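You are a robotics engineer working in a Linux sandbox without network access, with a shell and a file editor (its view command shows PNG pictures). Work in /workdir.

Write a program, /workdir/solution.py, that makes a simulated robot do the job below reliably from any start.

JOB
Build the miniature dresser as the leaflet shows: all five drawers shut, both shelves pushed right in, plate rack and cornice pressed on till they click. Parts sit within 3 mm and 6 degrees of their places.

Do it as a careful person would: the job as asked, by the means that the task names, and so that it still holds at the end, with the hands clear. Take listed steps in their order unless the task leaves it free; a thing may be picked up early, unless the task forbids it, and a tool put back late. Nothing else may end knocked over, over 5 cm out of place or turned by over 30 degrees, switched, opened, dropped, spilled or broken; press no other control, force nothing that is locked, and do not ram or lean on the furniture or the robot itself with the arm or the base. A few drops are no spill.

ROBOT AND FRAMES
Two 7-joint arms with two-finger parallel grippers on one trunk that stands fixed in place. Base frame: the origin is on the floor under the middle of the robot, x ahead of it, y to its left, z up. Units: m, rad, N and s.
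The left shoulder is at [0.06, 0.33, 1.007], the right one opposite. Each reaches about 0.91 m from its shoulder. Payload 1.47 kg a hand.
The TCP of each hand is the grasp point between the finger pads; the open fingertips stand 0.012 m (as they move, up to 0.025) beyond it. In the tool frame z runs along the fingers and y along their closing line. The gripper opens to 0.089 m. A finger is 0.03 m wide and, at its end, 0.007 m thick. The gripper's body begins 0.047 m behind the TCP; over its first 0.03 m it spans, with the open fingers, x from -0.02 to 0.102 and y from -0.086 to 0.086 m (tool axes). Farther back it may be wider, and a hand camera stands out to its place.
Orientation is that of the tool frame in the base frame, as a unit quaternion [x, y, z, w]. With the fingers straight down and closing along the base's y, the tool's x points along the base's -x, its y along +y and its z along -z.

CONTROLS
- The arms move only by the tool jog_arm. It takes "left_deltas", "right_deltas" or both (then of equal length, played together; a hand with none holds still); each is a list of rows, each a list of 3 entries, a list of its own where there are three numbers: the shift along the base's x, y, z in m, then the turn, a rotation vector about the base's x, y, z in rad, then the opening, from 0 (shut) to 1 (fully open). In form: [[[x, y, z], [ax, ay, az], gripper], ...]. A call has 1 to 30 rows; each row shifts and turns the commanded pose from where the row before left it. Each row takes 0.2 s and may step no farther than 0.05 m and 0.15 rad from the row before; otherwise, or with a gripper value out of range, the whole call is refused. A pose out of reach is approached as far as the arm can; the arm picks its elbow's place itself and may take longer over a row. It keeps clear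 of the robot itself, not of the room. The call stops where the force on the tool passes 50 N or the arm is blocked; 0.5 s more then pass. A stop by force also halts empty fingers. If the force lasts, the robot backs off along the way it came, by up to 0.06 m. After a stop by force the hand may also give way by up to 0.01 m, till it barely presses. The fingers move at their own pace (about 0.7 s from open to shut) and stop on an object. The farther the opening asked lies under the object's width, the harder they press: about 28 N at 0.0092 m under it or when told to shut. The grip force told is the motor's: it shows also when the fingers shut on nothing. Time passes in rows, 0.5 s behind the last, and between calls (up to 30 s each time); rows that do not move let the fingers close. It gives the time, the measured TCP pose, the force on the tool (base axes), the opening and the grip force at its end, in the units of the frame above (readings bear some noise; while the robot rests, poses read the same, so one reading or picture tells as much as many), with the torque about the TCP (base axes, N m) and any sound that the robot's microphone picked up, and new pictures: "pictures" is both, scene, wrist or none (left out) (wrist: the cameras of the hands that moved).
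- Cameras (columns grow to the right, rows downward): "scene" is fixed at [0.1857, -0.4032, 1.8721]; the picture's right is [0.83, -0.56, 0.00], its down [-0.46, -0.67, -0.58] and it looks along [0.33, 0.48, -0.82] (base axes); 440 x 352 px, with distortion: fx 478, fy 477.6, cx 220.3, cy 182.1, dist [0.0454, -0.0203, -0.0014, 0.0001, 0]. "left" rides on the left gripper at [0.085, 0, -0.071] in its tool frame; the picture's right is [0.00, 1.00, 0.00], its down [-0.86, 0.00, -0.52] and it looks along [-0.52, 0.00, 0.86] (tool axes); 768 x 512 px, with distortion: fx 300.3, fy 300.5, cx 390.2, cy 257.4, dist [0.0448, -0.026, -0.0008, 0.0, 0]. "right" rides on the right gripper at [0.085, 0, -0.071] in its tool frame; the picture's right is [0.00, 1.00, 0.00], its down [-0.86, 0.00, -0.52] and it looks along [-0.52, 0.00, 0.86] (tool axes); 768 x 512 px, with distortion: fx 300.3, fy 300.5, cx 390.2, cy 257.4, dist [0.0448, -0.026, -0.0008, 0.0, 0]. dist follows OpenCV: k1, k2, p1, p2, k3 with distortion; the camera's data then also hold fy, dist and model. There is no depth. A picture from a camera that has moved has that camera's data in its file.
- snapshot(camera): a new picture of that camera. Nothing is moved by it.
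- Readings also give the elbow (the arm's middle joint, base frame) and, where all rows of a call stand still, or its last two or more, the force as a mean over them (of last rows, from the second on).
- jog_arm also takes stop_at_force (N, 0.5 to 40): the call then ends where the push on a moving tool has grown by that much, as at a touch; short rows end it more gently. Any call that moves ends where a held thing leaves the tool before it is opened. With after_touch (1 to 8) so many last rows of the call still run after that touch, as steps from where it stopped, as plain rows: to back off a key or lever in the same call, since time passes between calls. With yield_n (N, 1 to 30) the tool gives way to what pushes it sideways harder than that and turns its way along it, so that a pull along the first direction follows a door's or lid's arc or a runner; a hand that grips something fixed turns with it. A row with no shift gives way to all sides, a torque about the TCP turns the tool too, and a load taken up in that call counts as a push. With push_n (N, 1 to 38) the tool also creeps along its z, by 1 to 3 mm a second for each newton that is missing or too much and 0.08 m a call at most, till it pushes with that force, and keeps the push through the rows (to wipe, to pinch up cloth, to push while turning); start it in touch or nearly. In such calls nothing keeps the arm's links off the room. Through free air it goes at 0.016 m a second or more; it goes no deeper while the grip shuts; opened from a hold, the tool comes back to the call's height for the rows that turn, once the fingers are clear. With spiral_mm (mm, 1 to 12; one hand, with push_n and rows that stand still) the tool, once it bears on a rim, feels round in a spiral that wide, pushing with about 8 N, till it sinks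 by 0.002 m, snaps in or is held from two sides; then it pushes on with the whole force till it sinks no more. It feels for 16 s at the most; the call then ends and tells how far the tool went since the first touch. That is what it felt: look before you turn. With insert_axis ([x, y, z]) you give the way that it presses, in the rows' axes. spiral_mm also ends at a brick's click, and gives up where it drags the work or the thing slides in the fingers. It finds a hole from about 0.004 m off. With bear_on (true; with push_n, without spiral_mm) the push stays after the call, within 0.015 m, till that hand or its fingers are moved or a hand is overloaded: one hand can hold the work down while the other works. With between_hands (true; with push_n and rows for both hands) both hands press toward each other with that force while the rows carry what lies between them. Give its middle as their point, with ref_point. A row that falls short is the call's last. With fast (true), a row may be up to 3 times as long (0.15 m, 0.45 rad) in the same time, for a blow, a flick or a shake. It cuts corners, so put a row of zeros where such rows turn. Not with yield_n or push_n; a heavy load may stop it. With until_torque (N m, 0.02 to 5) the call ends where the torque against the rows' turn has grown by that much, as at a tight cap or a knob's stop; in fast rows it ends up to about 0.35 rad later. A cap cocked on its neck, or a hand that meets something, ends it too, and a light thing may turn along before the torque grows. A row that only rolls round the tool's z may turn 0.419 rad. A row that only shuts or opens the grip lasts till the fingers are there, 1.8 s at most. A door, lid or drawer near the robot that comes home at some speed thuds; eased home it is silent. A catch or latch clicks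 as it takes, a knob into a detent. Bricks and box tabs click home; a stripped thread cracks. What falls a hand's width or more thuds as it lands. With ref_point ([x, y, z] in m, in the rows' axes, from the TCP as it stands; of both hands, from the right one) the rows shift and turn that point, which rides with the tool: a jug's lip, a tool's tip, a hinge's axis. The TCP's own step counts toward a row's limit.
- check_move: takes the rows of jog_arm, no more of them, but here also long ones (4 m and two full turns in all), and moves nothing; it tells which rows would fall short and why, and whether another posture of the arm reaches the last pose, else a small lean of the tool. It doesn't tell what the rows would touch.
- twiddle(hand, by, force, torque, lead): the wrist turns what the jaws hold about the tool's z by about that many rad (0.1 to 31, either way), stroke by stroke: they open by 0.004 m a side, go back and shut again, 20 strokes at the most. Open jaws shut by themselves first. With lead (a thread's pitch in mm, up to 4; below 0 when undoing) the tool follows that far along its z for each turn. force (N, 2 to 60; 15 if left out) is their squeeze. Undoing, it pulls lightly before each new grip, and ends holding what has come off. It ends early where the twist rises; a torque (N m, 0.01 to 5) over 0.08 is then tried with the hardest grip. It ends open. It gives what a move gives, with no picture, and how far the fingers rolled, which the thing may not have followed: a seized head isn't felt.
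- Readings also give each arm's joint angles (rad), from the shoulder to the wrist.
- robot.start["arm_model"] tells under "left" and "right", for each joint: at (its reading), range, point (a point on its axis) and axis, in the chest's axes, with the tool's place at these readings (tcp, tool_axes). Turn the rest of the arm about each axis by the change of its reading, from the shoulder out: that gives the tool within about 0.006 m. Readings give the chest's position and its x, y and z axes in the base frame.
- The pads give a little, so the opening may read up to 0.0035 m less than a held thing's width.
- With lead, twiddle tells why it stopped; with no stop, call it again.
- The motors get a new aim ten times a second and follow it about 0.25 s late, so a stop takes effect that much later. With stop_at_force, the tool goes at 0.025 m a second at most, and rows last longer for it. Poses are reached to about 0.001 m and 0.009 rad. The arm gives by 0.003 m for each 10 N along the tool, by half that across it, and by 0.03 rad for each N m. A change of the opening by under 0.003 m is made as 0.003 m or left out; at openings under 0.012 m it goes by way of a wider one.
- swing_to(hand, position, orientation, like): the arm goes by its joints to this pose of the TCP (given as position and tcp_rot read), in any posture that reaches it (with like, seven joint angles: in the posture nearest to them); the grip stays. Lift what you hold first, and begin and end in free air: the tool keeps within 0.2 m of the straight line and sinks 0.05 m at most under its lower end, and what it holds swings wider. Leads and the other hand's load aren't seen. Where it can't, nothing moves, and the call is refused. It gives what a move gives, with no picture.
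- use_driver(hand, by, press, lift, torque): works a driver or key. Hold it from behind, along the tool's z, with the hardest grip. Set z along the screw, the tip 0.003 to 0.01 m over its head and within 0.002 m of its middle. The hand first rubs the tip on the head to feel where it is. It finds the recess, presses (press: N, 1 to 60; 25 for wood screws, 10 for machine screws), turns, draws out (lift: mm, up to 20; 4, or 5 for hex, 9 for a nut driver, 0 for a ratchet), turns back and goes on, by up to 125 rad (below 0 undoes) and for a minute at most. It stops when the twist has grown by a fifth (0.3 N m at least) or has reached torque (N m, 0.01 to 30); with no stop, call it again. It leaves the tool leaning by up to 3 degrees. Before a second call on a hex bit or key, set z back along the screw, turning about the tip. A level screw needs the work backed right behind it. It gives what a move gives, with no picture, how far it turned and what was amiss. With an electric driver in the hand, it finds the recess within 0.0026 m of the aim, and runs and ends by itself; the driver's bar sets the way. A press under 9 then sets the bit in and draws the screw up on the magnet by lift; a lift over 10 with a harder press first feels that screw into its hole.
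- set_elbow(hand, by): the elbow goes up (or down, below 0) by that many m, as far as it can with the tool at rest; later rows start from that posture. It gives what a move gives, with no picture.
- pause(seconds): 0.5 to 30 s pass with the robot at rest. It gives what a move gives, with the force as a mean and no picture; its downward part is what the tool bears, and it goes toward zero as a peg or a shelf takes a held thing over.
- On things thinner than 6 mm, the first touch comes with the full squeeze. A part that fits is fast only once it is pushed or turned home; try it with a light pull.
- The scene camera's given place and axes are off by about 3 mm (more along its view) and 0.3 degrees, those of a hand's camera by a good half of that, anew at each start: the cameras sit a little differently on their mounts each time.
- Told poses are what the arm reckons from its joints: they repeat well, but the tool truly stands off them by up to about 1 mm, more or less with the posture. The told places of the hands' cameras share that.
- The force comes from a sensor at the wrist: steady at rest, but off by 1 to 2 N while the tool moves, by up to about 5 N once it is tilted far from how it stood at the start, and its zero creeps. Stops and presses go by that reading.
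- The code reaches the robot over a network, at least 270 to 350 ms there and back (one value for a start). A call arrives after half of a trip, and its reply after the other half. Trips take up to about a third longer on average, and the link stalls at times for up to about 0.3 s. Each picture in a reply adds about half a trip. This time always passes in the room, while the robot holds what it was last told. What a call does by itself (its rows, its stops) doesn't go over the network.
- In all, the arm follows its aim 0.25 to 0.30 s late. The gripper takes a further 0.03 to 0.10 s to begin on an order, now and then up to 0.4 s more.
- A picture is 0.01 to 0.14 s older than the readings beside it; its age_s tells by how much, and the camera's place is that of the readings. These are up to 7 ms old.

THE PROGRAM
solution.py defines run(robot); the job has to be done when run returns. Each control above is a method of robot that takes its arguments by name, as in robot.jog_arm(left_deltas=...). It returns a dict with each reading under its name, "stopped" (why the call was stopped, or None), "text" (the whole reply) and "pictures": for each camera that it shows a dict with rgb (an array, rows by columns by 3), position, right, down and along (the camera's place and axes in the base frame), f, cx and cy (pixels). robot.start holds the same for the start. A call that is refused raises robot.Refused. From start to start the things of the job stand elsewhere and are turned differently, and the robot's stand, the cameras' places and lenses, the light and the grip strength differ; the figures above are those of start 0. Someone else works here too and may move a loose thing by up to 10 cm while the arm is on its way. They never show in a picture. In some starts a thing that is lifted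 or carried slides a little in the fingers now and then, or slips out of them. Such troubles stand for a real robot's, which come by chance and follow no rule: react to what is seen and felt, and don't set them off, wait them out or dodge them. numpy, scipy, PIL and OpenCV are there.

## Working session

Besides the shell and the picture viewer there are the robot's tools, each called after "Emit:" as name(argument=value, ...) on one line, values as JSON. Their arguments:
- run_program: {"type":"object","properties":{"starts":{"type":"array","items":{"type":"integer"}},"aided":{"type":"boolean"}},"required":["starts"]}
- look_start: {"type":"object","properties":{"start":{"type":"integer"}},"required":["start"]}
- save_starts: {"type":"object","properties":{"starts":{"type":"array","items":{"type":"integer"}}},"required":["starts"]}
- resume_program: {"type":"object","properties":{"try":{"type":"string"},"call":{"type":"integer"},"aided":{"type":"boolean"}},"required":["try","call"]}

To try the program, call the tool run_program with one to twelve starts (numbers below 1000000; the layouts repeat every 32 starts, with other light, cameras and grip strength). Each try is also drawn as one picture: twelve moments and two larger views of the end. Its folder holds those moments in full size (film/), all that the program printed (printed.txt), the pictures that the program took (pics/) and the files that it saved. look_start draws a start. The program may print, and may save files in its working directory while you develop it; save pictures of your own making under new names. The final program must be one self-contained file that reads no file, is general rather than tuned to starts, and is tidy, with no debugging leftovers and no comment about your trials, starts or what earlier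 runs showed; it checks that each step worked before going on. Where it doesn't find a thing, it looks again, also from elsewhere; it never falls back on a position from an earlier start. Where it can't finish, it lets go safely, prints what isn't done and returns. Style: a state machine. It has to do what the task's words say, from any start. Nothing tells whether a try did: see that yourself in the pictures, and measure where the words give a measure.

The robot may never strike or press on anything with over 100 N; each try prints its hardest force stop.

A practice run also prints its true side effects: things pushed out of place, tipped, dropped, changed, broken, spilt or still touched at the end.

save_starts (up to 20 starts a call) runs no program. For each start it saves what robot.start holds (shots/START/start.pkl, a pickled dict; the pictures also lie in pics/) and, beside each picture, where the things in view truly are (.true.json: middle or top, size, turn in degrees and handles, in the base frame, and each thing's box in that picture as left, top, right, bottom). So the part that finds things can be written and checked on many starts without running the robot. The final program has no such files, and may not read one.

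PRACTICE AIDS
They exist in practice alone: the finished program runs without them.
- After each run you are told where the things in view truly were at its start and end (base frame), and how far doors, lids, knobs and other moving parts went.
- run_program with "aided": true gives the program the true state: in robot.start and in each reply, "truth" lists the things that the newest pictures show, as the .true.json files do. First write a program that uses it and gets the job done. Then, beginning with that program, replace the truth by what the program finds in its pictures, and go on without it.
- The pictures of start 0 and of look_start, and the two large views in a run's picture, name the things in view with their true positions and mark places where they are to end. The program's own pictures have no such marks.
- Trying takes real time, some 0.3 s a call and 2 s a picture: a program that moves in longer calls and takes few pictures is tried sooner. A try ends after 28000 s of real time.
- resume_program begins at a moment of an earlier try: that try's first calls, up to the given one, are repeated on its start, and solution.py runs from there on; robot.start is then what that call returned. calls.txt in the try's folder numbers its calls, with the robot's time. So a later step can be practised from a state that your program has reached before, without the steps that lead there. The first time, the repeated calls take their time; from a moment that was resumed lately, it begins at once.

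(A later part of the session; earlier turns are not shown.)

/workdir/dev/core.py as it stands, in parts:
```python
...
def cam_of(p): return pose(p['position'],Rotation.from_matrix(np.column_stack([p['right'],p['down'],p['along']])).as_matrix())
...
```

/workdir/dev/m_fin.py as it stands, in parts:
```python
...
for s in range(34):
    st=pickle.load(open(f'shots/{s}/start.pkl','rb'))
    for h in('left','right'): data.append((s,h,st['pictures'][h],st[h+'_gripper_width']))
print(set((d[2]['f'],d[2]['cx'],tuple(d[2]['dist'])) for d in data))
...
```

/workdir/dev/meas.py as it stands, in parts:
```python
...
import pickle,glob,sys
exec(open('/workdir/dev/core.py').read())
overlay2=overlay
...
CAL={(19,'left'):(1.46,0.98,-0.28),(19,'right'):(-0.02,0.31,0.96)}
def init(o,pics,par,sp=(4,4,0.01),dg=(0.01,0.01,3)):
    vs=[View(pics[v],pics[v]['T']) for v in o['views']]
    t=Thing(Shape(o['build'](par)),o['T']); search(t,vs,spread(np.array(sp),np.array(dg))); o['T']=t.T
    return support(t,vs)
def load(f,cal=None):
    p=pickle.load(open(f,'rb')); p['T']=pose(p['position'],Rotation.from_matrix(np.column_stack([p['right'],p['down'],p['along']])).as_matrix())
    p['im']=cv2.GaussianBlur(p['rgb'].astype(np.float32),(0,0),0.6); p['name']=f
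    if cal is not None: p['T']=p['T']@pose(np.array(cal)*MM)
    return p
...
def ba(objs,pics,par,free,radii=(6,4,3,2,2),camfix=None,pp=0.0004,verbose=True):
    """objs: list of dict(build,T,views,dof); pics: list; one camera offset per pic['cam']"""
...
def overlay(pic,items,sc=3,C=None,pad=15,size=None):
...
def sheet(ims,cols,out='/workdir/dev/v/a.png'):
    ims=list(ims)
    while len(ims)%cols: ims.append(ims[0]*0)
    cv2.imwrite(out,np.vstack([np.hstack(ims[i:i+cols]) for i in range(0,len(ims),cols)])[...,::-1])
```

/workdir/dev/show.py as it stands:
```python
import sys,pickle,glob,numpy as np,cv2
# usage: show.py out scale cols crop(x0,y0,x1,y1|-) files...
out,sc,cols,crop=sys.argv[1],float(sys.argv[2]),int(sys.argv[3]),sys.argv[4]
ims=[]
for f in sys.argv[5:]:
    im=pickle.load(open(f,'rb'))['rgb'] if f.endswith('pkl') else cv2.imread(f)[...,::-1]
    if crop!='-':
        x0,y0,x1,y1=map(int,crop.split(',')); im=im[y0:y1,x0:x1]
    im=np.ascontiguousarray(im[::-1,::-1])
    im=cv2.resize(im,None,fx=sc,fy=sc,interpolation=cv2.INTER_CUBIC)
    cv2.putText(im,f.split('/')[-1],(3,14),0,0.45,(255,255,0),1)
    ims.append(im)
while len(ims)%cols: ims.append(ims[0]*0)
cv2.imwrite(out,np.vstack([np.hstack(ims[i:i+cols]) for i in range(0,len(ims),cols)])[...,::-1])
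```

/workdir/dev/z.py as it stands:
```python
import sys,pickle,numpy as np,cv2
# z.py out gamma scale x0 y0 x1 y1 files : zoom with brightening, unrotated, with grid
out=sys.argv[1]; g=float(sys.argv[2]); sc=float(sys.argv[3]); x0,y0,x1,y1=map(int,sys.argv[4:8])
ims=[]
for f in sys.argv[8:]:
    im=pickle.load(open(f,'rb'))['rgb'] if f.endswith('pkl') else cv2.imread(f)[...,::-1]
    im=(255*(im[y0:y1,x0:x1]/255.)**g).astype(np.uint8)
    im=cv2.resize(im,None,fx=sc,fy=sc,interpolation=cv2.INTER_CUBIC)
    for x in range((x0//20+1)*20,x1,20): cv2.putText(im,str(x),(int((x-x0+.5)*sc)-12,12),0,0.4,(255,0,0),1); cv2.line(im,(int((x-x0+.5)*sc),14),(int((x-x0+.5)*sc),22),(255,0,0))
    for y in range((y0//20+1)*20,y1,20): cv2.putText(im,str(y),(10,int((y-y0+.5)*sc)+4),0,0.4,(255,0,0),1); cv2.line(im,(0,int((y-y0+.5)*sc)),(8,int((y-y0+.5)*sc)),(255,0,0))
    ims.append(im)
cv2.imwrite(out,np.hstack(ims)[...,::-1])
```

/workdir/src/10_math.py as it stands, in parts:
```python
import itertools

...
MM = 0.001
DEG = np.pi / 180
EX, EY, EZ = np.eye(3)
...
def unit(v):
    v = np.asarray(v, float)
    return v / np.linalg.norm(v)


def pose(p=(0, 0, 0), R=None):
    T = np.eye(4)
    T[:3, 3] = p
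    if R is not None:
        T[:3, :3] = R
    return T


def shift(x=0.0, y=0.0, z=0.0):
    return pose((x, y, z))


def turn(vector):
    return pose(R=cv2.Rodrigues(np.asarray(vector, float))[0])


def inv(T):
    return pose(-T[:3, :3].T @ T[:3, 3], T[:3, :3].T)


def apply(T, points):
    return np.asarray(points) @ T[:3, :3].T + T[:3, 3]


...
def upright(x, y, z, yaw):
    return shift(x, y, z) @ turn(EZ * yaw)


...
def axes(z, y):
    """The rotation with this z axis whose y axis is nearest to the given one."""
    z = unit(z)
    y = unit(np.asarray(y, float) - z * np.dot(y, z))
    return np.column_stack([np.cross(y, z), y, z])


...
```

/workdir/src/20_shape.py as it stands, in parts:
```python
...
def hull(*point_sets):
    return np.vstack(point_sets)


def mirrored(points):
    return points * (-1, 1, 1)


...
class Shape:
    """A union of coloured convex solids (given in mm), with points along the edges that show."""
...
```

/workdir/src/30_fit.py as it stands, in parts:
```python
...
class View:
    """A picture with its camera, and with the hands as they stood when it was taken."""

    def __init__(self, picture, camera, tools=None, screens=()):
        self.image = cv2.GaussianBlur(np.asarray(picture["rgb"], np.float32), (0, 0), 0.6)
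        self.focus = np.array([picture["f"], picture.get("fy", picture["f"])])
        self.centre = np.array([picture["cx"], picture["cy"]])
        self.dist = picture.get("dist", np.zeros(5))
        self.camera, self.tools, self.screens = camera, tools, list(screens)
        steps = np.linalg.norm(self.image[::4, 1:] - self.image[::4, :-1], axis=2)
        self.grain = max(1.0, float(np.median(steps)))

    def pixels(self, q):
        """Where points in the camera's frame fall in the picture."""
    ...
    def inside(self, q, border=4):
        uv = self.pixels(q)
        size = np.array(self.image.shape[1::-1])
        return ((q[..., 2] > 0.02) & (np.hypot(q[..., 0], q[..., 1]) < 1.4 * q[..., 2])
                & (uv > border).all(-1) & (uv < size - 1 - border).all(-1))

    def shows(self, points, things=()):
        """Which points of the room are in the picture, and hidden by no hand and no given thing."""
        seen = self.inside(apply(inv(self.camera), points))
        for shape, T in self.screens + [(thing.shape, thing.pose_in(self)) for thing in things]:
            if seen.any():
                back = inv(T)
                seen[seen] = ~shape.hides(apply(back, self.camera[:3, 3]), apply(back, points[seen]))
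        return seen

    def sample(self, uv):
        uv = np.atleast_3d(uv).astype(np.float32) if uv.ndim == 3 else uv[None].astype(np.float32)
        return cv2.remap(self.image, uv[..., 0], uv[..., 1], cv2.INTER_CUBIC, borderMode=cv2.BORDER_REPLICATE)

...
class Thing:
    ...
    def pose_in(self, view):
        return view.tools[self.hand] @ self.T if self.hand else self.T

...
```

View /workdir/dev/v/c.png

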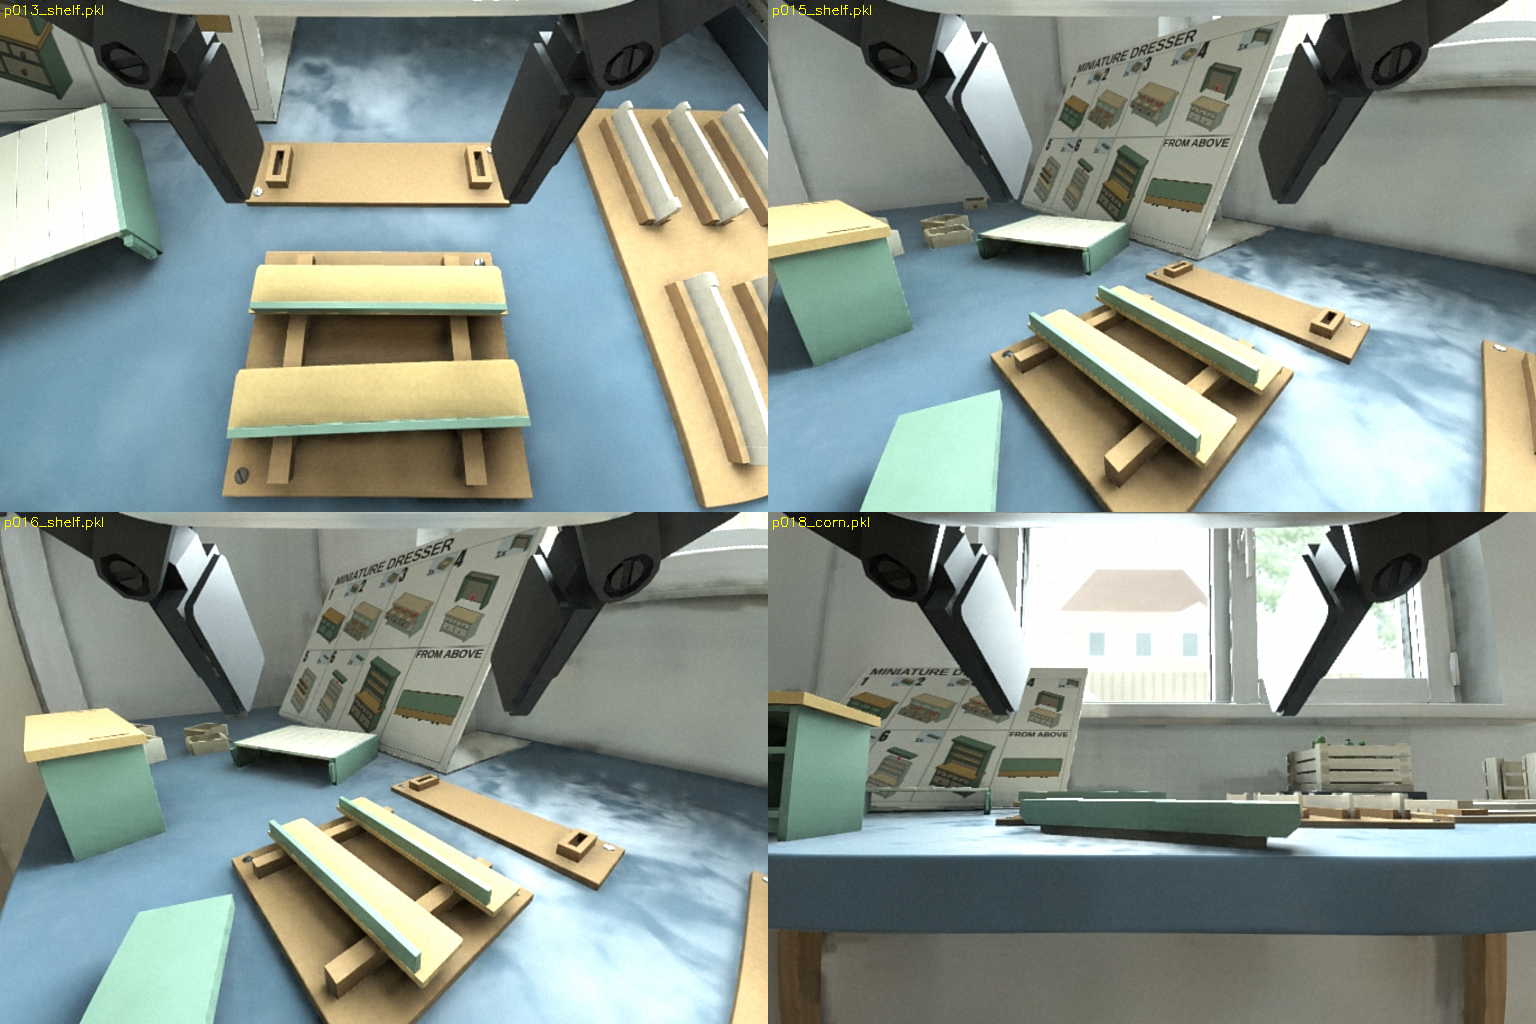

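View /workdir/dev/v/d.png

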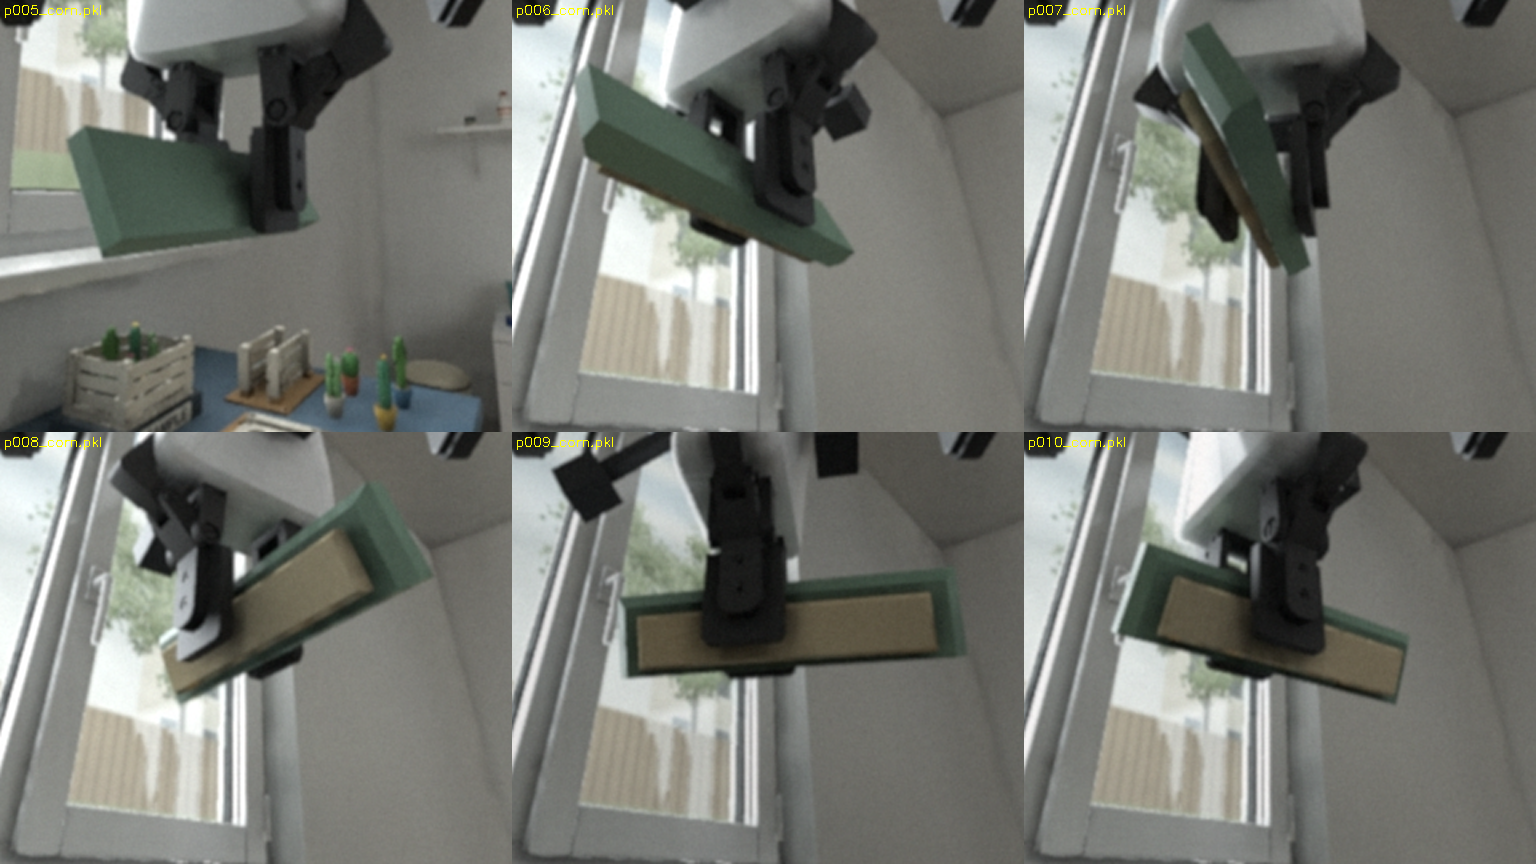

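```bash
cd /workdir && cat > dev/m_shelf.py <<'E'
exec(open('/workdir/dev/meas.py').read())
def shelf(g):
    W,D,t=g['W'],g['D'],g['t']
    return [(hull(box(-W,W,0,D-g['cl'],0,t),box(-W+g['cx'],W-g['cx'],D,D,g['c0'],t-g['c1'])),'yellow'),(box(-g['LW'],g['LW'],g['l0'],g['l1'],t,g['H']),'green')]
def rails(g):
    half=[(box(g['r0'],g['r1'],-g['ry'],g['ry'],g['pz'],g['rz']),'tan')]
    return half+[(mirrored(a),c) for a,c in half]+[(box(-g['px'],g['px'],-g['py'],g['py'],0,g['pz']),'tan')]
def cornice(g):
    return [(hull(box(-g['bx'],g['bx'],g['bf'],14,0,0),box(-g['X'],g['X'],g['F'],14,g['hb'],g['CH'])),'green'),
            (hull(box(-g['gx'],g['gx'],-g['gy'],g['gy'],-g['gz']+2,0),box(-g['gx']+g['gc'],g['gx']-g['gc'],-g['gy']+g['gc'],g['gy']-g['gc'],-g['gz'],-g['gz'])),'tan')]
par=dict(W=60.7,D=24,t=3,cl=4,cx=1.5,c0=0.7,c1=0.7,LW=57.5,l0=0,l1=3,H=11,r0=34,r1=42,ry=50,pz=4.5,rz=13,px=62,py=55,
 bx=64,bf=-14,X=70,F=-20,hb=9,CH=14,gx=57.7,gy=10.7,gz=5,gc=1.2)
if __name__=='__main__':
    fs=sorted(glob.glob('runs/005_start19/p*.pkl')); pics=[load(fs[i],CAL[19,'right']) for i in (7,11,12,13,14,15,16,17,18)]
    for p in pics: p['cam']='r19'
    V=range(len(pics))
    objs=[dict(build=shelf,T=upright(0.612,-0.166,0.743,-88*DEG)@shift(y=-0.012),views=V,z=0.743),dict(build=shelf,T=upright(0.659,-0.165,0.743,-90*DEG)@shift(y=-0.012),views=V,z=0.743),
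          dict(build=rails,T=upright(0.63,-0.165,0.73,-90*DEG),views=V,z=0.73),dict(build=cornice,T=upright(0.523,-0.207,0.735,67*DEG)@shift(y=0.003),views=V,z=0.735)]
    print([init(o,pics,par,(2,2,.01),(.01,.01,1.5)) for o in objs])
    par,cam=ba(objs,pics,par,list(par),radii=(8,6,4,3,2,2))
    sheet([overlay(pics[i],[(Shape(objs[k]['build'](par)),objs[k]['T']) for k in ks],size=(760,330)) for i,ks in ((2,(0,)),(4,(0,)),(2,(2,)),(4,(2,)),(7,(3,)),(8,(3,)))],2)
E
python3 dev/m_shelf.py
```

```text
[np.float64(0.6721669143005476), np.float64(0.6714717758829337), np.float64(0.4739642096217483), np.float64(0.42497465795622424)]
8 7106 mad 0.448
6 6652 mad 0.387
4 6423 mad 0.263
3 6495 mad 0.265
2 6809 mad 0.285
2 6791 mad 0.283
{'W': 60.54, 'D': 24.54, 't': 3.33, 'cl': 1.07, 'cx': 1.88, 'c0': -3.02, 'c1': 1.08, 'LW': 57.0, 'l0': 0.0, 'l1': 2.98, 'H': 11.02, 'r0': 34.05, 'r1': 42.08, 'ry': 47.0, 'pz': 4.34, 'rz': 12.65, 'px': 61.92, 'py': 55.14, 'bx': 64.72, 'bf': -14.14, 'X': 70.06, 'F': -20.22, 'hb': 5.21, 'CH': 13.04, 'gx': 59.34, 'gy': 8.55, 'gz': 7.98, 'gc': 9.94}
r19 [-0.1  -0.79  0.27 -1.96  1.99 -0.91]
[ 0.6002 -0.1664  0.7429] -87.81
[ 0.6468 -0.1656  0.7429] -90.18
[ 0.629  -0.1655  0.7303] -90.17
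[ 0.5196 -0.2062  0.7359] 66.47
per-view rms [0.16 0.28 0.17 0.31 0.19 0.24]
```

View /workdir/dev/v/a.png

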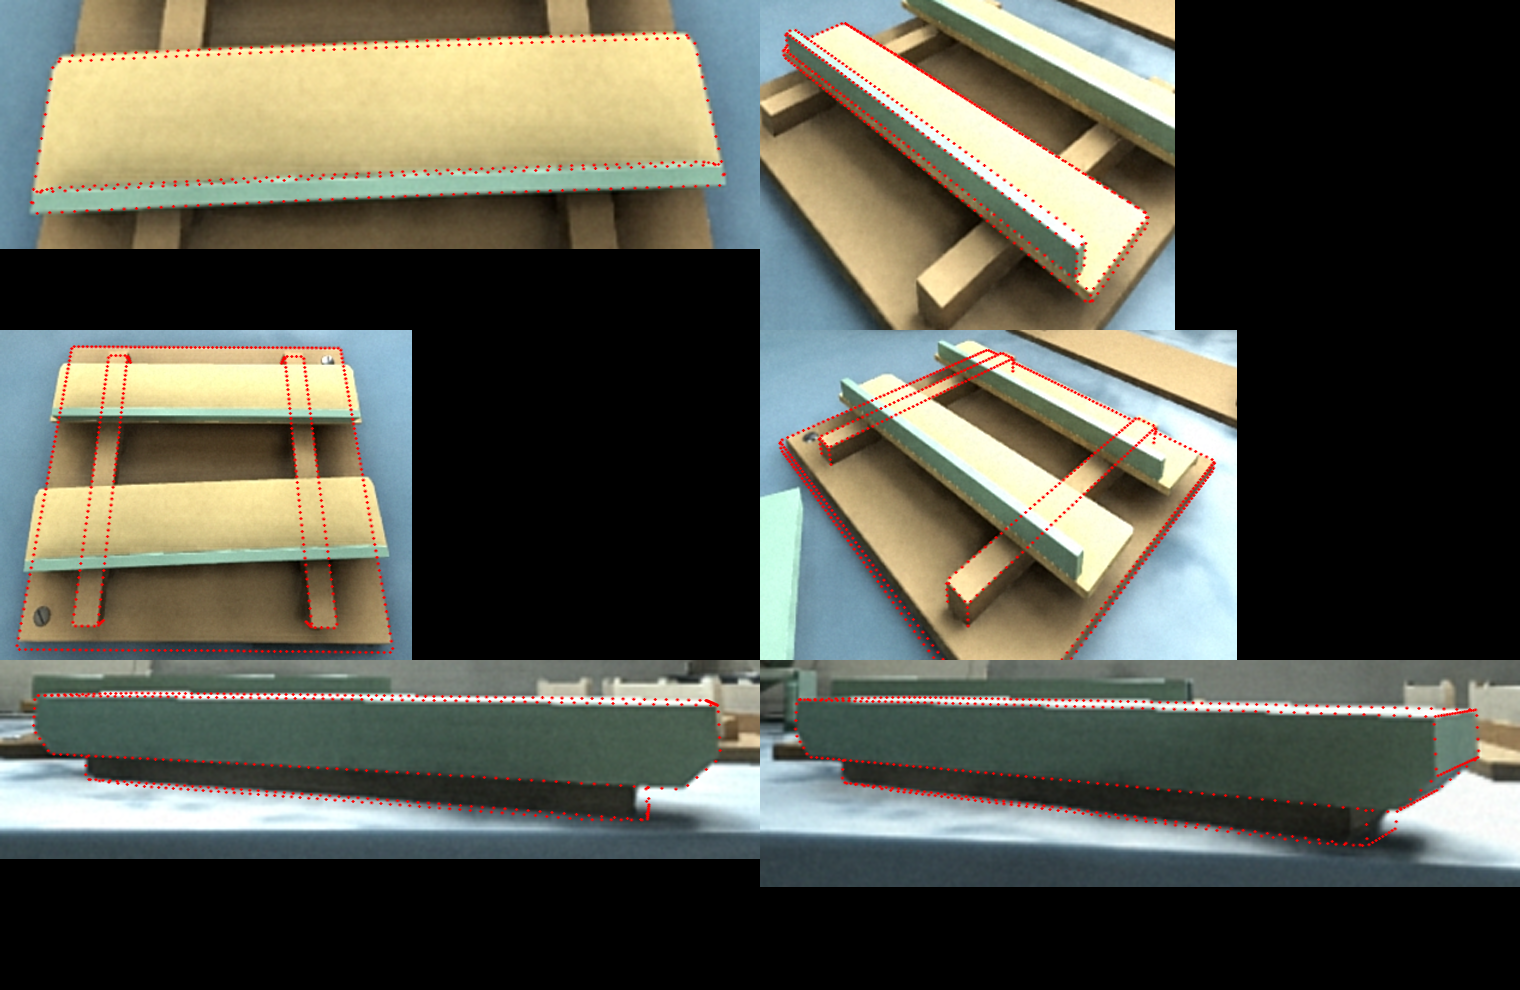

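```bash
cd /workdir && cat > dev/m_shelf2.py <<'E'
exec(open('/workdir/dev/m_shelf.py').read().split("if __name__")[0])
par.update(hb=5,CH=13,gz=6,ry=47,py=52,cl=3,D=24.4,gc=1.3,gx=57.6,gy=10.6)
fs=sorted(glob.glob('runs/005_start19/p*.pkl')); pics=[load(fs[i],CAL[19,'right']) for i in (7,11,12,13,14,15,16,17,18)]
for p in pics: p['cam']='r19'
V=range(len(pics))
objs=[dict(build=shelf,T=upright(0.6002,-0.1664,0.743,-87.8*DEG),views=V,z=0.743),dict(build=shelf,T=upright(0.6468,-0.1656,0.743,-90*DEG),views=V,z=0.743),
      dict(build=rails,T=upright(0.629,-0.1655,0.73,-90*DEG),views=V,z=0.73),dict(build=cornice,T=upright(0.5196,-0.2062,0.736,66.5*DEG),views=V,z=0.736)]
par,cam=ba(objs,pics,par,[k for k in par if k not in('c0','c1','gc','gz')],radii=(4,3,2,2))
ims=[overlay(pics[i],[(Shape(objs[k]['build'](par)),objs[k]['T']) for k in ks],size=(760,330)) for i,ks in ((2,(0,)),(5,(0,)),(7,(3,)),(8,(3,)))]
for i,r in ((4,(330,130,620,300)),(5,(330,130,520,290))):
    pass
sheet(ims,2)
E
python3 dev/m_shelf2.py; python3 dev/z.py dev/v/b.png 1.0 7 320 30 420 130 runs/005_start19/p015*.pkl runs/005_start19/p016*.pkl
```

```text
4 7119 mad 0.288
3 7023 mad 0.272
2 7153 mad 0.251
2 7117 mad 0.249
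{'W': 60.61, 'D': 24.32, 't': 3.33, 'cl': 2.28, 'cx': 1.01, 'LW': 57.05, 'l0': -0.05, 'l1': 2.93, 'H': 11.11, 'r0': 34.07, 'r1': 42.1, 'ry': 45.84, 'pz': 4.49, 'rz': 12.82, 'px': 61.95, 'py': 51.61, 'bx': 64.95, 'bf': -14.38, 'X': 70.05, 'F': -20.22, 'hb': 5.0, 'CH': 12.87, 'gx': 57.62, 'gy': 11.35}
r19 [-0.07 -0.49  0.17 -1.67  1.93 -1.11]
[ 0.6003 -0.1663  0.7429] -87.8
[ 0.6469 -0.1656  0.743 ] -90.16
[ 0.6278 -0.1655  0.7303] -90.14
[ 0.5197 -0.2061  0.7363] 66.49
per-view rms [0.15 0.22 0.14 0.38 0.19 0.25]
```

View /workdir/dev/v/a.png

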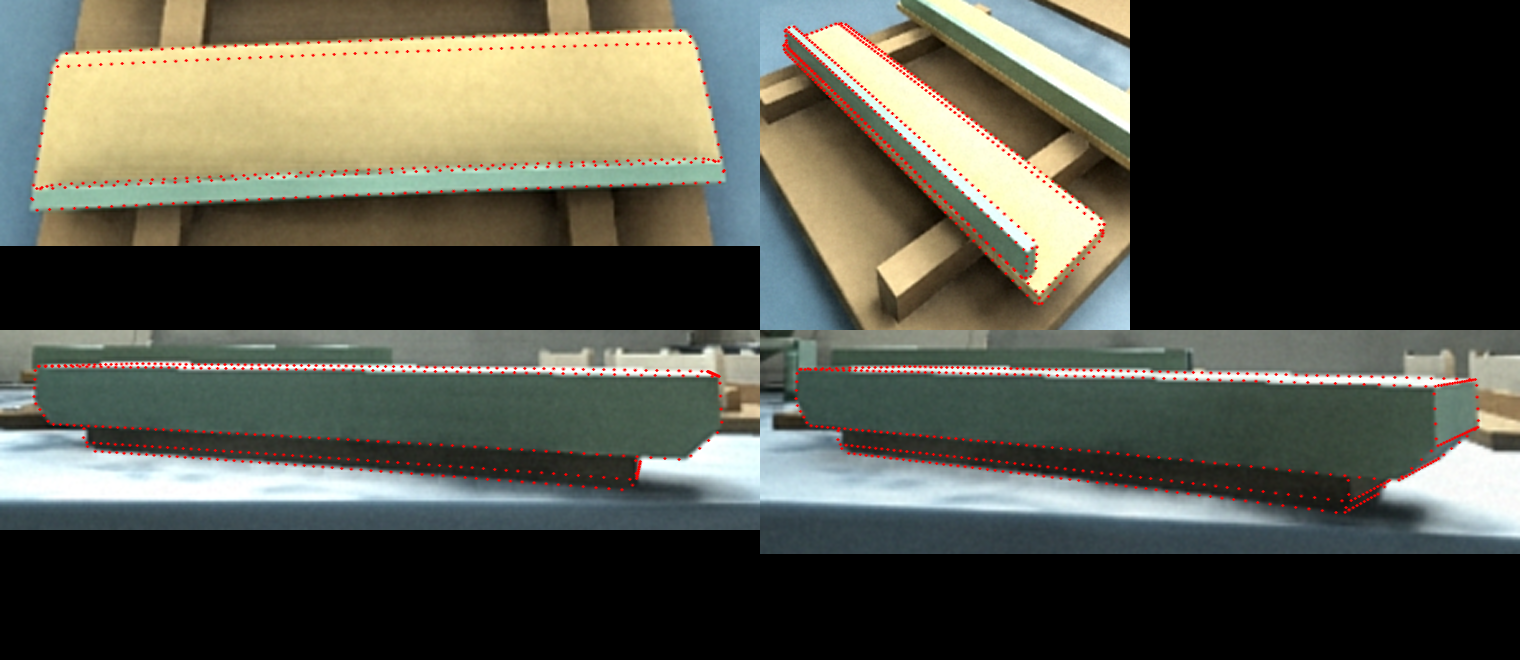

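```bash
cd /workdir && cat > dev/ortho.py <<'E'
exec(open('/workdir/dev/core.py').read())
def ortho(view,z,x0,x1,y0,y1,res):
    xs=np.arange(x1,x0,-res); ys=np.arange(y1,y0,-res)
    P=np.stack([*np.meshgrid(xs,ys,indexing='ij'),np.full((len(xs),len(ys)),z)],-1)
    q=apply(inv(view.camera),P); im=view.sample(view.pixels(q))*view.inside(q)[...,None]
    im=np.clip(im,0,255).astype(np.uint8)
    for x in np.arange(np.ceil(x0*10)/10,x1,0.1):
        r=int((x1-x)/res); cv2.line(im,(0,r),(im.shape[1],r),(255,0,0),1); cv2.putText(im,f'{x:.1f}',(2,r-2),0,0.45,(255,255,0),1)
    for y in np.arange(np.ceil(y0*10)/10,y1,0.1):
        c=int((y1-y)/res); cv2.line(im,(c,0),(c,im.shape[0]),(255,0,0),1); cv2.putText(im,f'{y:.1f}',(c+2,12),0,0.45,(255,255,0),1)
    return im
if __name__=='__main__':
    ims=[]
    for s in map(int,sys.argv[1:]):
        st=pickle.load(open(f'shots/{s}/start.pkl','rb'))
        a=[ortho(View(st['pictures'][h],cam_of(st['pictures'][h])),0.73,0.4,1.15,y0,y1,0.0012) for h,y0,y1 in(('left',0.0,0.8),('right',-0.95,0.1))]
        ims.append(np.hstack(a))
    sheet(ims,1)
E
python3 dev/ortho.py 0 3
```

```text
(no output)
```

View /workdir/dev/v/a.png

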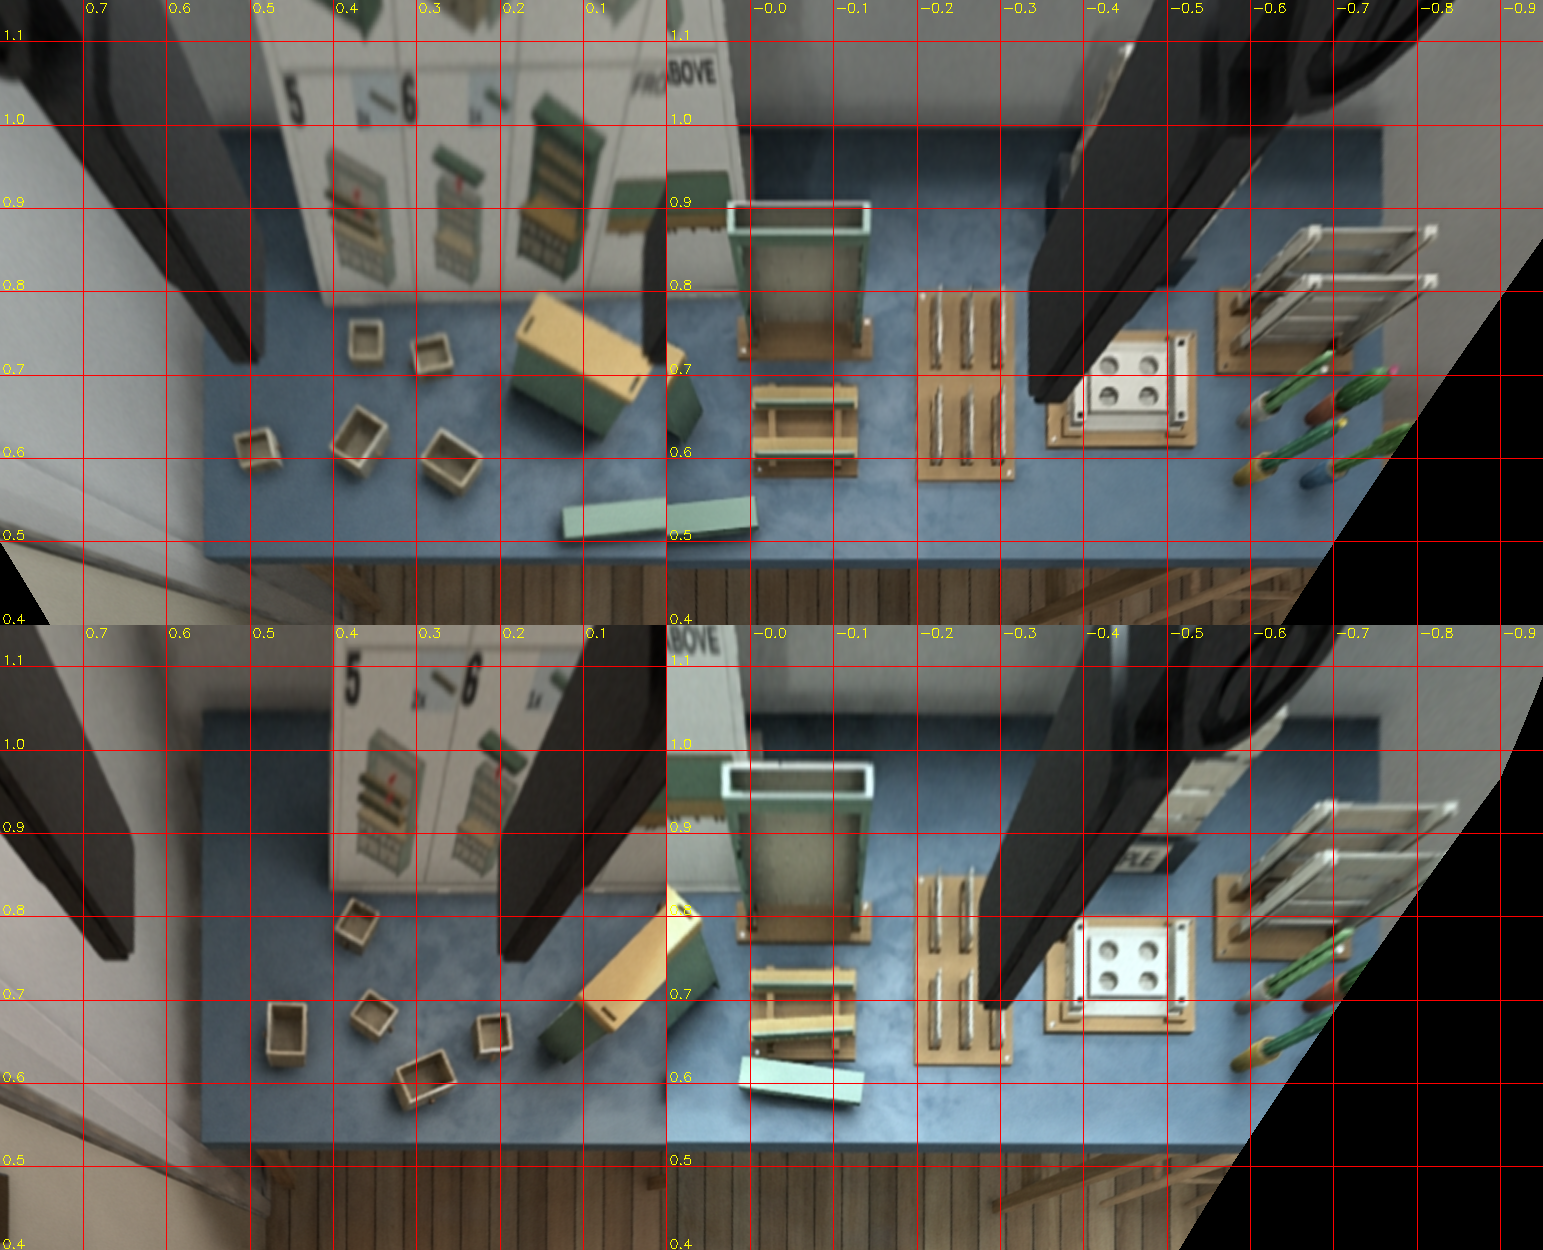

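```bash
cd /workdir && cat > src/25_blocks.py <<'E'


class Blocks:
    """Boxes with rounded edges, for telling what would be touched and what is hidden."""

    def __init__(self, rows=()):
        """Each row holds a pose, the three half sizes and the rounding."""
        self.rows = list(rows)
        self.poses = np.reshape([row[0] for row in self.rows], (-1, 4, 4))
        self.halves = np.reshape([row[1] for row in self.rows], (-1, 3))
        self.rounds = np.array([row[2] for row in self.rows], float)

    @staticmethod
    def of(*limits):
        """From the limits x0, x1, y0, y1, z0, z1 of each box, in mm."""
        pairs = np.reshape(limits, (-1, 3, 2)) * MM
        return Blocks((pose(pair.mean(1)), np.ptp(pair, axis=1) / 2, 0.0) for pair in pairs)

    @staticmethod
    def rod(a, b, radius):
        frame = pose((a + b) / 2, axes(b - a, (0.31, 0.57, 0.76)))
        return Blocks([(frame, (0, 0, np.linalg.norm(b - a) / 2), radius)])

    def __add__(self, other):
        return Blocks(self.rows + other.rows)

    def at(self, T, grown=0.0):
        return Blocks((T @ frame, half, rounding + grown) for frame, half, rounding in self.rows)

    def local(self, points, which=slice(None)):
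        poses = self.poses[which]
        turned = points.astype(np.float32) @ poses[:, :3, :3].transpose(1, 2, 0).reshape(3, -1).astype(np.float32)
        origins = np.einsum("bi,bij->jb", poses[:, :3, 3], poses[:, :3, :3]).astype(np.float32)
        return turned.reshape(len(points), 3, len(poses)) - origins

    def distance(self, points, which=slice(None)):
        """From each point to each box; below zero inside."""
        out = np.abs(self.local(points, which)) - self.halves[which].T.astype(np.float32)
        deepest = np.minimum(np.maximum(np.maximum(out[:, 0], out[:, 1]), out[:, 2]), 0)
        out = np.maximum(out, 0) ** 2
        return np.sqrt(out[:, 0] + out[:, 1] + out[:, 2]) + deepest - self.rounds[which]

    def clearance(self, centres, radii, enough=0.05):
        """For each row of balls, the least gap to any box."""
        gaps = np.full(len(centres), enough)
        for start in range(0, len(centres) if self.rows else 0, 24):
            some = centres[start:start + 24]
            middle = some.mean(1)
            extent = (np.linalg.norm(some - middle[:, None], axis=2) + radii).max(1)
            near = (self.distance(middle) < extent[:, None] + enough).any(0)
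            if near.any():
                found = self.distance(some.reshape(-1, 3), near).min(1).reshape(some.shape[:2]) - radii
                gaps[start:start + 24] = np.minimum(enough, found.min(1))
        return gaps

    def hides(self, eye, points):
        if not self.rows:
            return np.zeros(len(points), bool)
        start = self.local(eye[None])
        ray = self.local(points) - start
        ray[np.abs(ray) < 1e-9] = 1e-9
        size = (self.halves.T + self.rounds).astype(np.float32)
        one, two = (-size - start) / ray, (size - start) / ray
        enter, leave = np.minimum(one, two).max(1), np.maximum(one, two).min(1)
        return ((enter < leave) & (enter < 1) & (enter > 0)).any(1)

    def balls(self, least=3 * MM, most=22 * MM):
        """Centres and radii of balls that fill the boxes."""
        centres, radii = [], []
        for frame, half, rounding in self.rows:
            radius = np.clip(min(half), least, most)
            lines = [np.linspace(-1, 1, int(np.ceil(1.3 * (h - radius) / radius)) + 1) * (h - radius) if h > radius
                     else [0.0] for h in half]
            centres.extend(apply(frame, list(itertools.product(*lines))))
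            radii.extend([1.1 * radius + rounding] * (len(centres) - len(radii)))
        return np.array(centres), np.array(radii)
E
cat > src/45_hand.py <<'E'


# ---------------------------------------------------------------- the hand

OPEN = 0.0888
MOUNT = pose((0.085, 0, -0.071), axes((-0.517, 0, 0.856), (-0.856, 0, -0.517)))


def tip(width):
    """How far the fingertips stand beyond the TCP at this opening."""
    return np.sqrt(0.055 ** 2 - (width / 2 - 0.009) ** 2) - 0.0307


@functools.lru_cache(None)
def hand_blocks(width_mm):
    """The finger blades, and the rest of the hand, in the tool's frame."""
    y, z = width_mm / 2, tip(width_mm * MM) / MM
    blade = Blocks.of((-16, 16, y, y + 7, z - 39, z), (-10, 10, y + 5, y + 14, z - 39, z - 9))
    links = Blocks.of((-18, 18, y, y + 22, z - 56, z - 37), (-16, 16, y + 5, y + 37, z - 72, z - 51),
                      (-16, 16, 30, 52 + 0.78 * y, -88, z - 66))
    body = Blocks.of((-28, 28, -48, 48, -85, -49), (-38, 38, -50, 50, -155, -80), (-57, -33, -17, 17, -120, -85),
                     (70, 110, -22, 22, -102, -64), (35, 80, -15, 15, -135, -95))
    other = turn(EZ * np.pi)
    wrist = Blocks.rod(-0.17 * EZ, -0.29 * EZ, 0.042)
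    return blade + blade.at(other), links + links.at(other) + body + wrist


@functools.lru_cache(None)
def hand_balls(width_mm):
    blades, rest = hand_blocks(width_mm)
    bulk = Blocks(rest.rows[:-1]).at(np.eye(4), 3 * MM)
    wrist = np.outer(np.linspace(-0.17, -0.29, 4), EZ), np.full(4, 0.05)
    return tuple(np.concatenate(part) for part in zip(blades.balls(), bulk.balls(), wrist))


def finger_outline(width):
    """The edges of both fingers that stand out in the hand's own camera."""
    y = width / MM / 2
    ends = np.array([((-14.3, y, 6), (-14.3, y, -23)), ((-12, y, 10.25), (11, y, 10.25)),
                     ((14.5, y + 3.2, 11), (14.5, y + 6, 11)), ((16, y + 7.1, 7), (16, y + 7.1, -1))]) * MM
    lines = list(zip([*ends, *ends * (1, -1, 1)], (20, 16, 6, 10) * 2))
    return SimpleNamespace(points=np.vstack([np.linspace(a, b, n) for (a, b), n in lines]),
                           dirs=np.vstack([[unit(b - a)] * n for (a, b), n in lines]),
                           hides=lambda eye, points: np.zeros(len(points), bool))
E
sed -i 's/^import itertools$/import functools\nimport itertools\nfrom types import SimpleNamespace/' src/10_math.py
python3 - <<'E'
s=open('/workdir/src/30_fit.py').read()
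s=s.replace("def __init__(self, picture, camera, tools=None, screens=()):","def __init__(self, picture, camera, tools=None, screens=Blocks()):")
s=s.replace("camera, tools, list(screens)","camera, tools, screens")
s=s.replace("""        for shape, T in self.screens + [(thing.shape, thing.pose_in(self)) for thing in things]:
            if seen.any():
                back = inv(T)
                seen[seen] = ~shape.hides(apply(back, self.camera[:3, 3]), apply(back, points[seen]))
""","""        for thing in things:
            if seen.any():
                back = inv(thing.pose_in(self))
                seen[seen] = ~thing.shape.hides(apply(back, self.camera[:3, 3]), apply(back, points[seen]))
        seen[seen] = ~self.screens.hides(self.camera[:3, 3], points[seen])
""")
open('/workdir/src/30_fit.py','w').write(s)
E
cat > dev/t_hand.py <<'E'
exec(open('/workdir/dev/core.py').read())
ims=[]
for f in sorted(glob.glob('runs/007_start0/p*.pkl'))[10:14]+['runs/007_start0/p001_pre.pkl','runs/007_start0/p003_hold.pkl']:
    p=pickle.load(open(f,'rb')); st=p['state']; own='pre' in f or 'hold' in f
    v=View(p,cam_of(p)@pose(np.array([1.23,.49,.19] if own else [-0.52,-2.11,-3.17])*MM))
    T=pose(st['right_position'],Rotation.from_quat(st['right_tcp_rot']).as_matrix()); w=round(st['right_gripper_width']*1000)
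    a,b=hand_blocks(w); B=(a+b).at(T)
    vv,uu=np.mgrid[0:512:2,0:768:2]; pts=np.stack([uu,vv],-1).reshape(-1,1,2).astype(np.float32)
    K=np.array([[p['f'],0,p['cx']],[0,p['fy'],p['cy']],[0,0,1]]); n=cv2.undistortPoints(pts,K,p['dist'])[:,0]
    P=apply(v.camera,np.column_stack([n,np.ones(len(n))])*2)
    m=B.hides(v.camera[:3,3],P).reshape(uu.shape).astype(np.uint8)
    im=(255*(p['rgb']/255)**0.6).astype(np.uint8); m=cv2.resize(m,(768,512),interpolation=cv2.INTER_NEAREST)
    cv2.drawContours(im,cv2.findContours(m,cv2.RETR_LIST,cv2.CHAIN_APPROX_NONE)[0],-1,(255,0,0),1)
    im=im[::-1,::-1]; ims.append(np.ascontiguousarray(im[:,130:640]))
print(w,len(hand_balls(w)[1]))
sheet(ims,3)
E
python3 dev/t_hand.py
```

```text
28 178
```

View /workdir/dev/v/a.png

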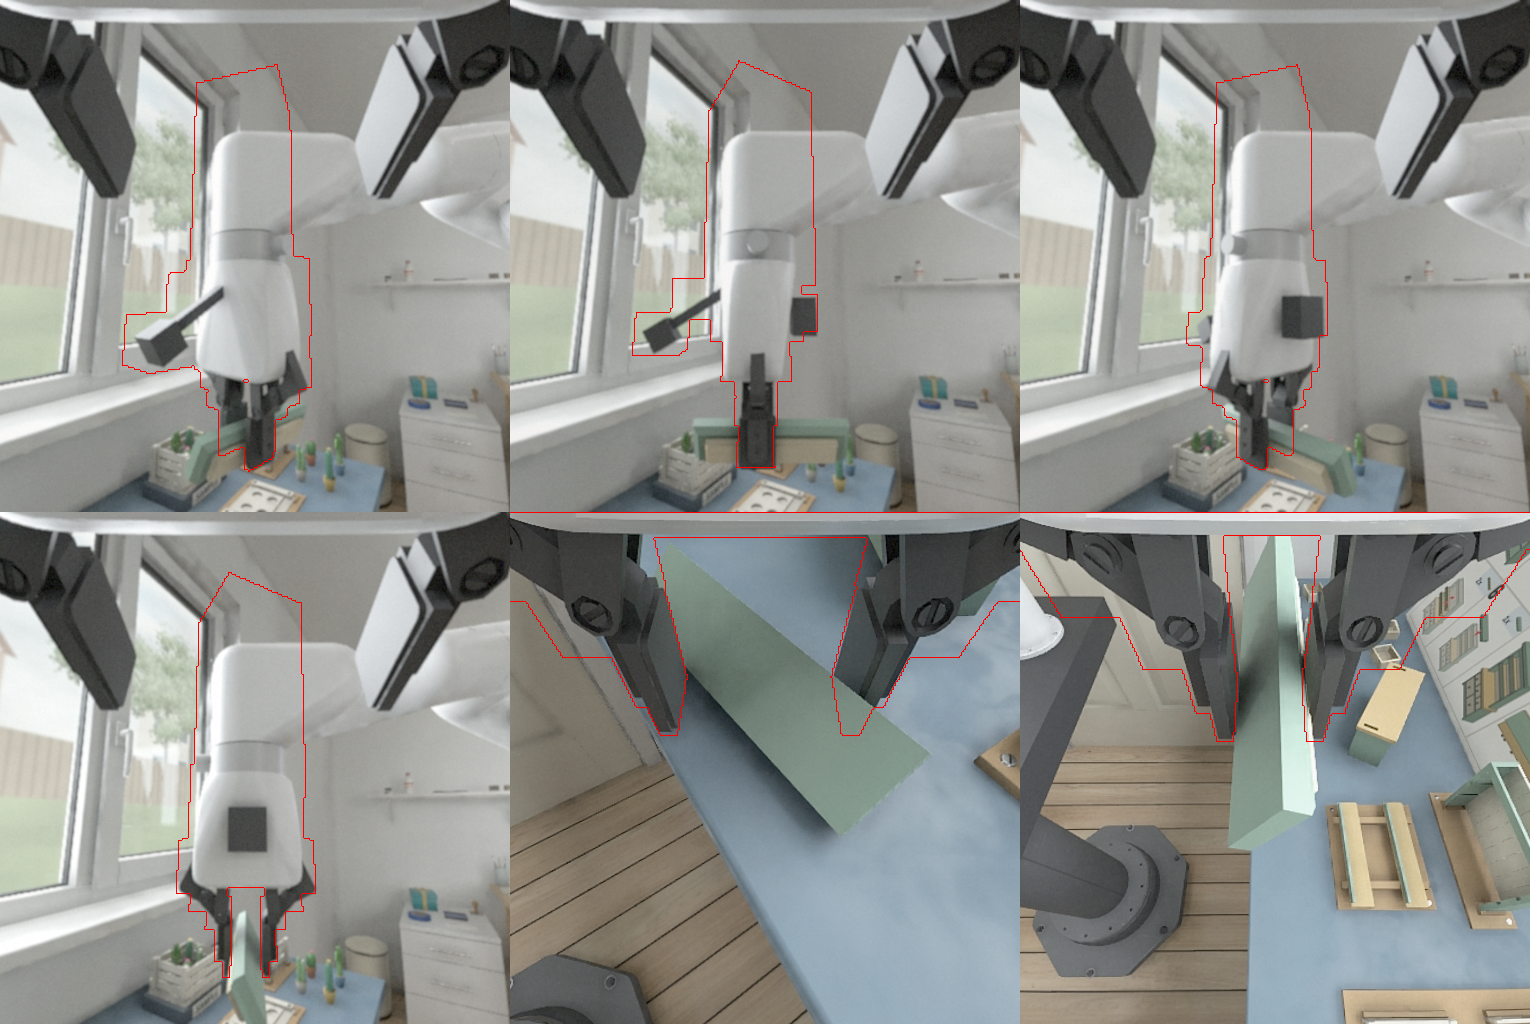

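```bash
cd /workdir && python3 - <<'E'
s=open('src/45_hand.py').read()
s=s.replace("(-16, 16, y + 5, y + 37, z - 72, z - 51),\n                      (-16, 16, 30, 52 + 0.78 * y, -88, z - 66))","(-16, 16, y + 5, y + 33, z - 72, z - 54),\n                      (-13, 13, 30, 52 + 0.78 * y, -88, z - 68))")
s=s.replace("-0.29 * EZ, 0.042","-0.26 * EZ, 0.042").replace("np.linspace(-0.17, -0.29, 4)","np.linspace(-0.17, -0.27, 4)")
open('src/45_hand.py','w').write(s)
E
grep -h -o '{"name": "[a-z ]*leaf[^}]*}' shots/*/pics/*.true.json | sort | uniq | cut -c1-200 | head -30; grep -h -o '"name": "[^"]*"' shots/*/pics/*.true.json | sort | uniq -c; python3 dev/show.py dev/v/a.png 0.66 3 - runs/004_start0/p00[13456]*.pkl runs/006_start0/p003*.pkl
```

```text
      3 "name": "big potted cluster cactus"
      3 "name": "big potted column cactus"
     81 "name": "door lever"
     12 "name": "door"
    102 "name": "dresser base"
    102 "name": "dresser cornice"
    204 "name": "dresser shelf"
    204 "name": "eared end slat"
    102 "name": "plate rack"
    306 "name": "small dresser drawer"
    204 "name": "wide dresser drawer"
```

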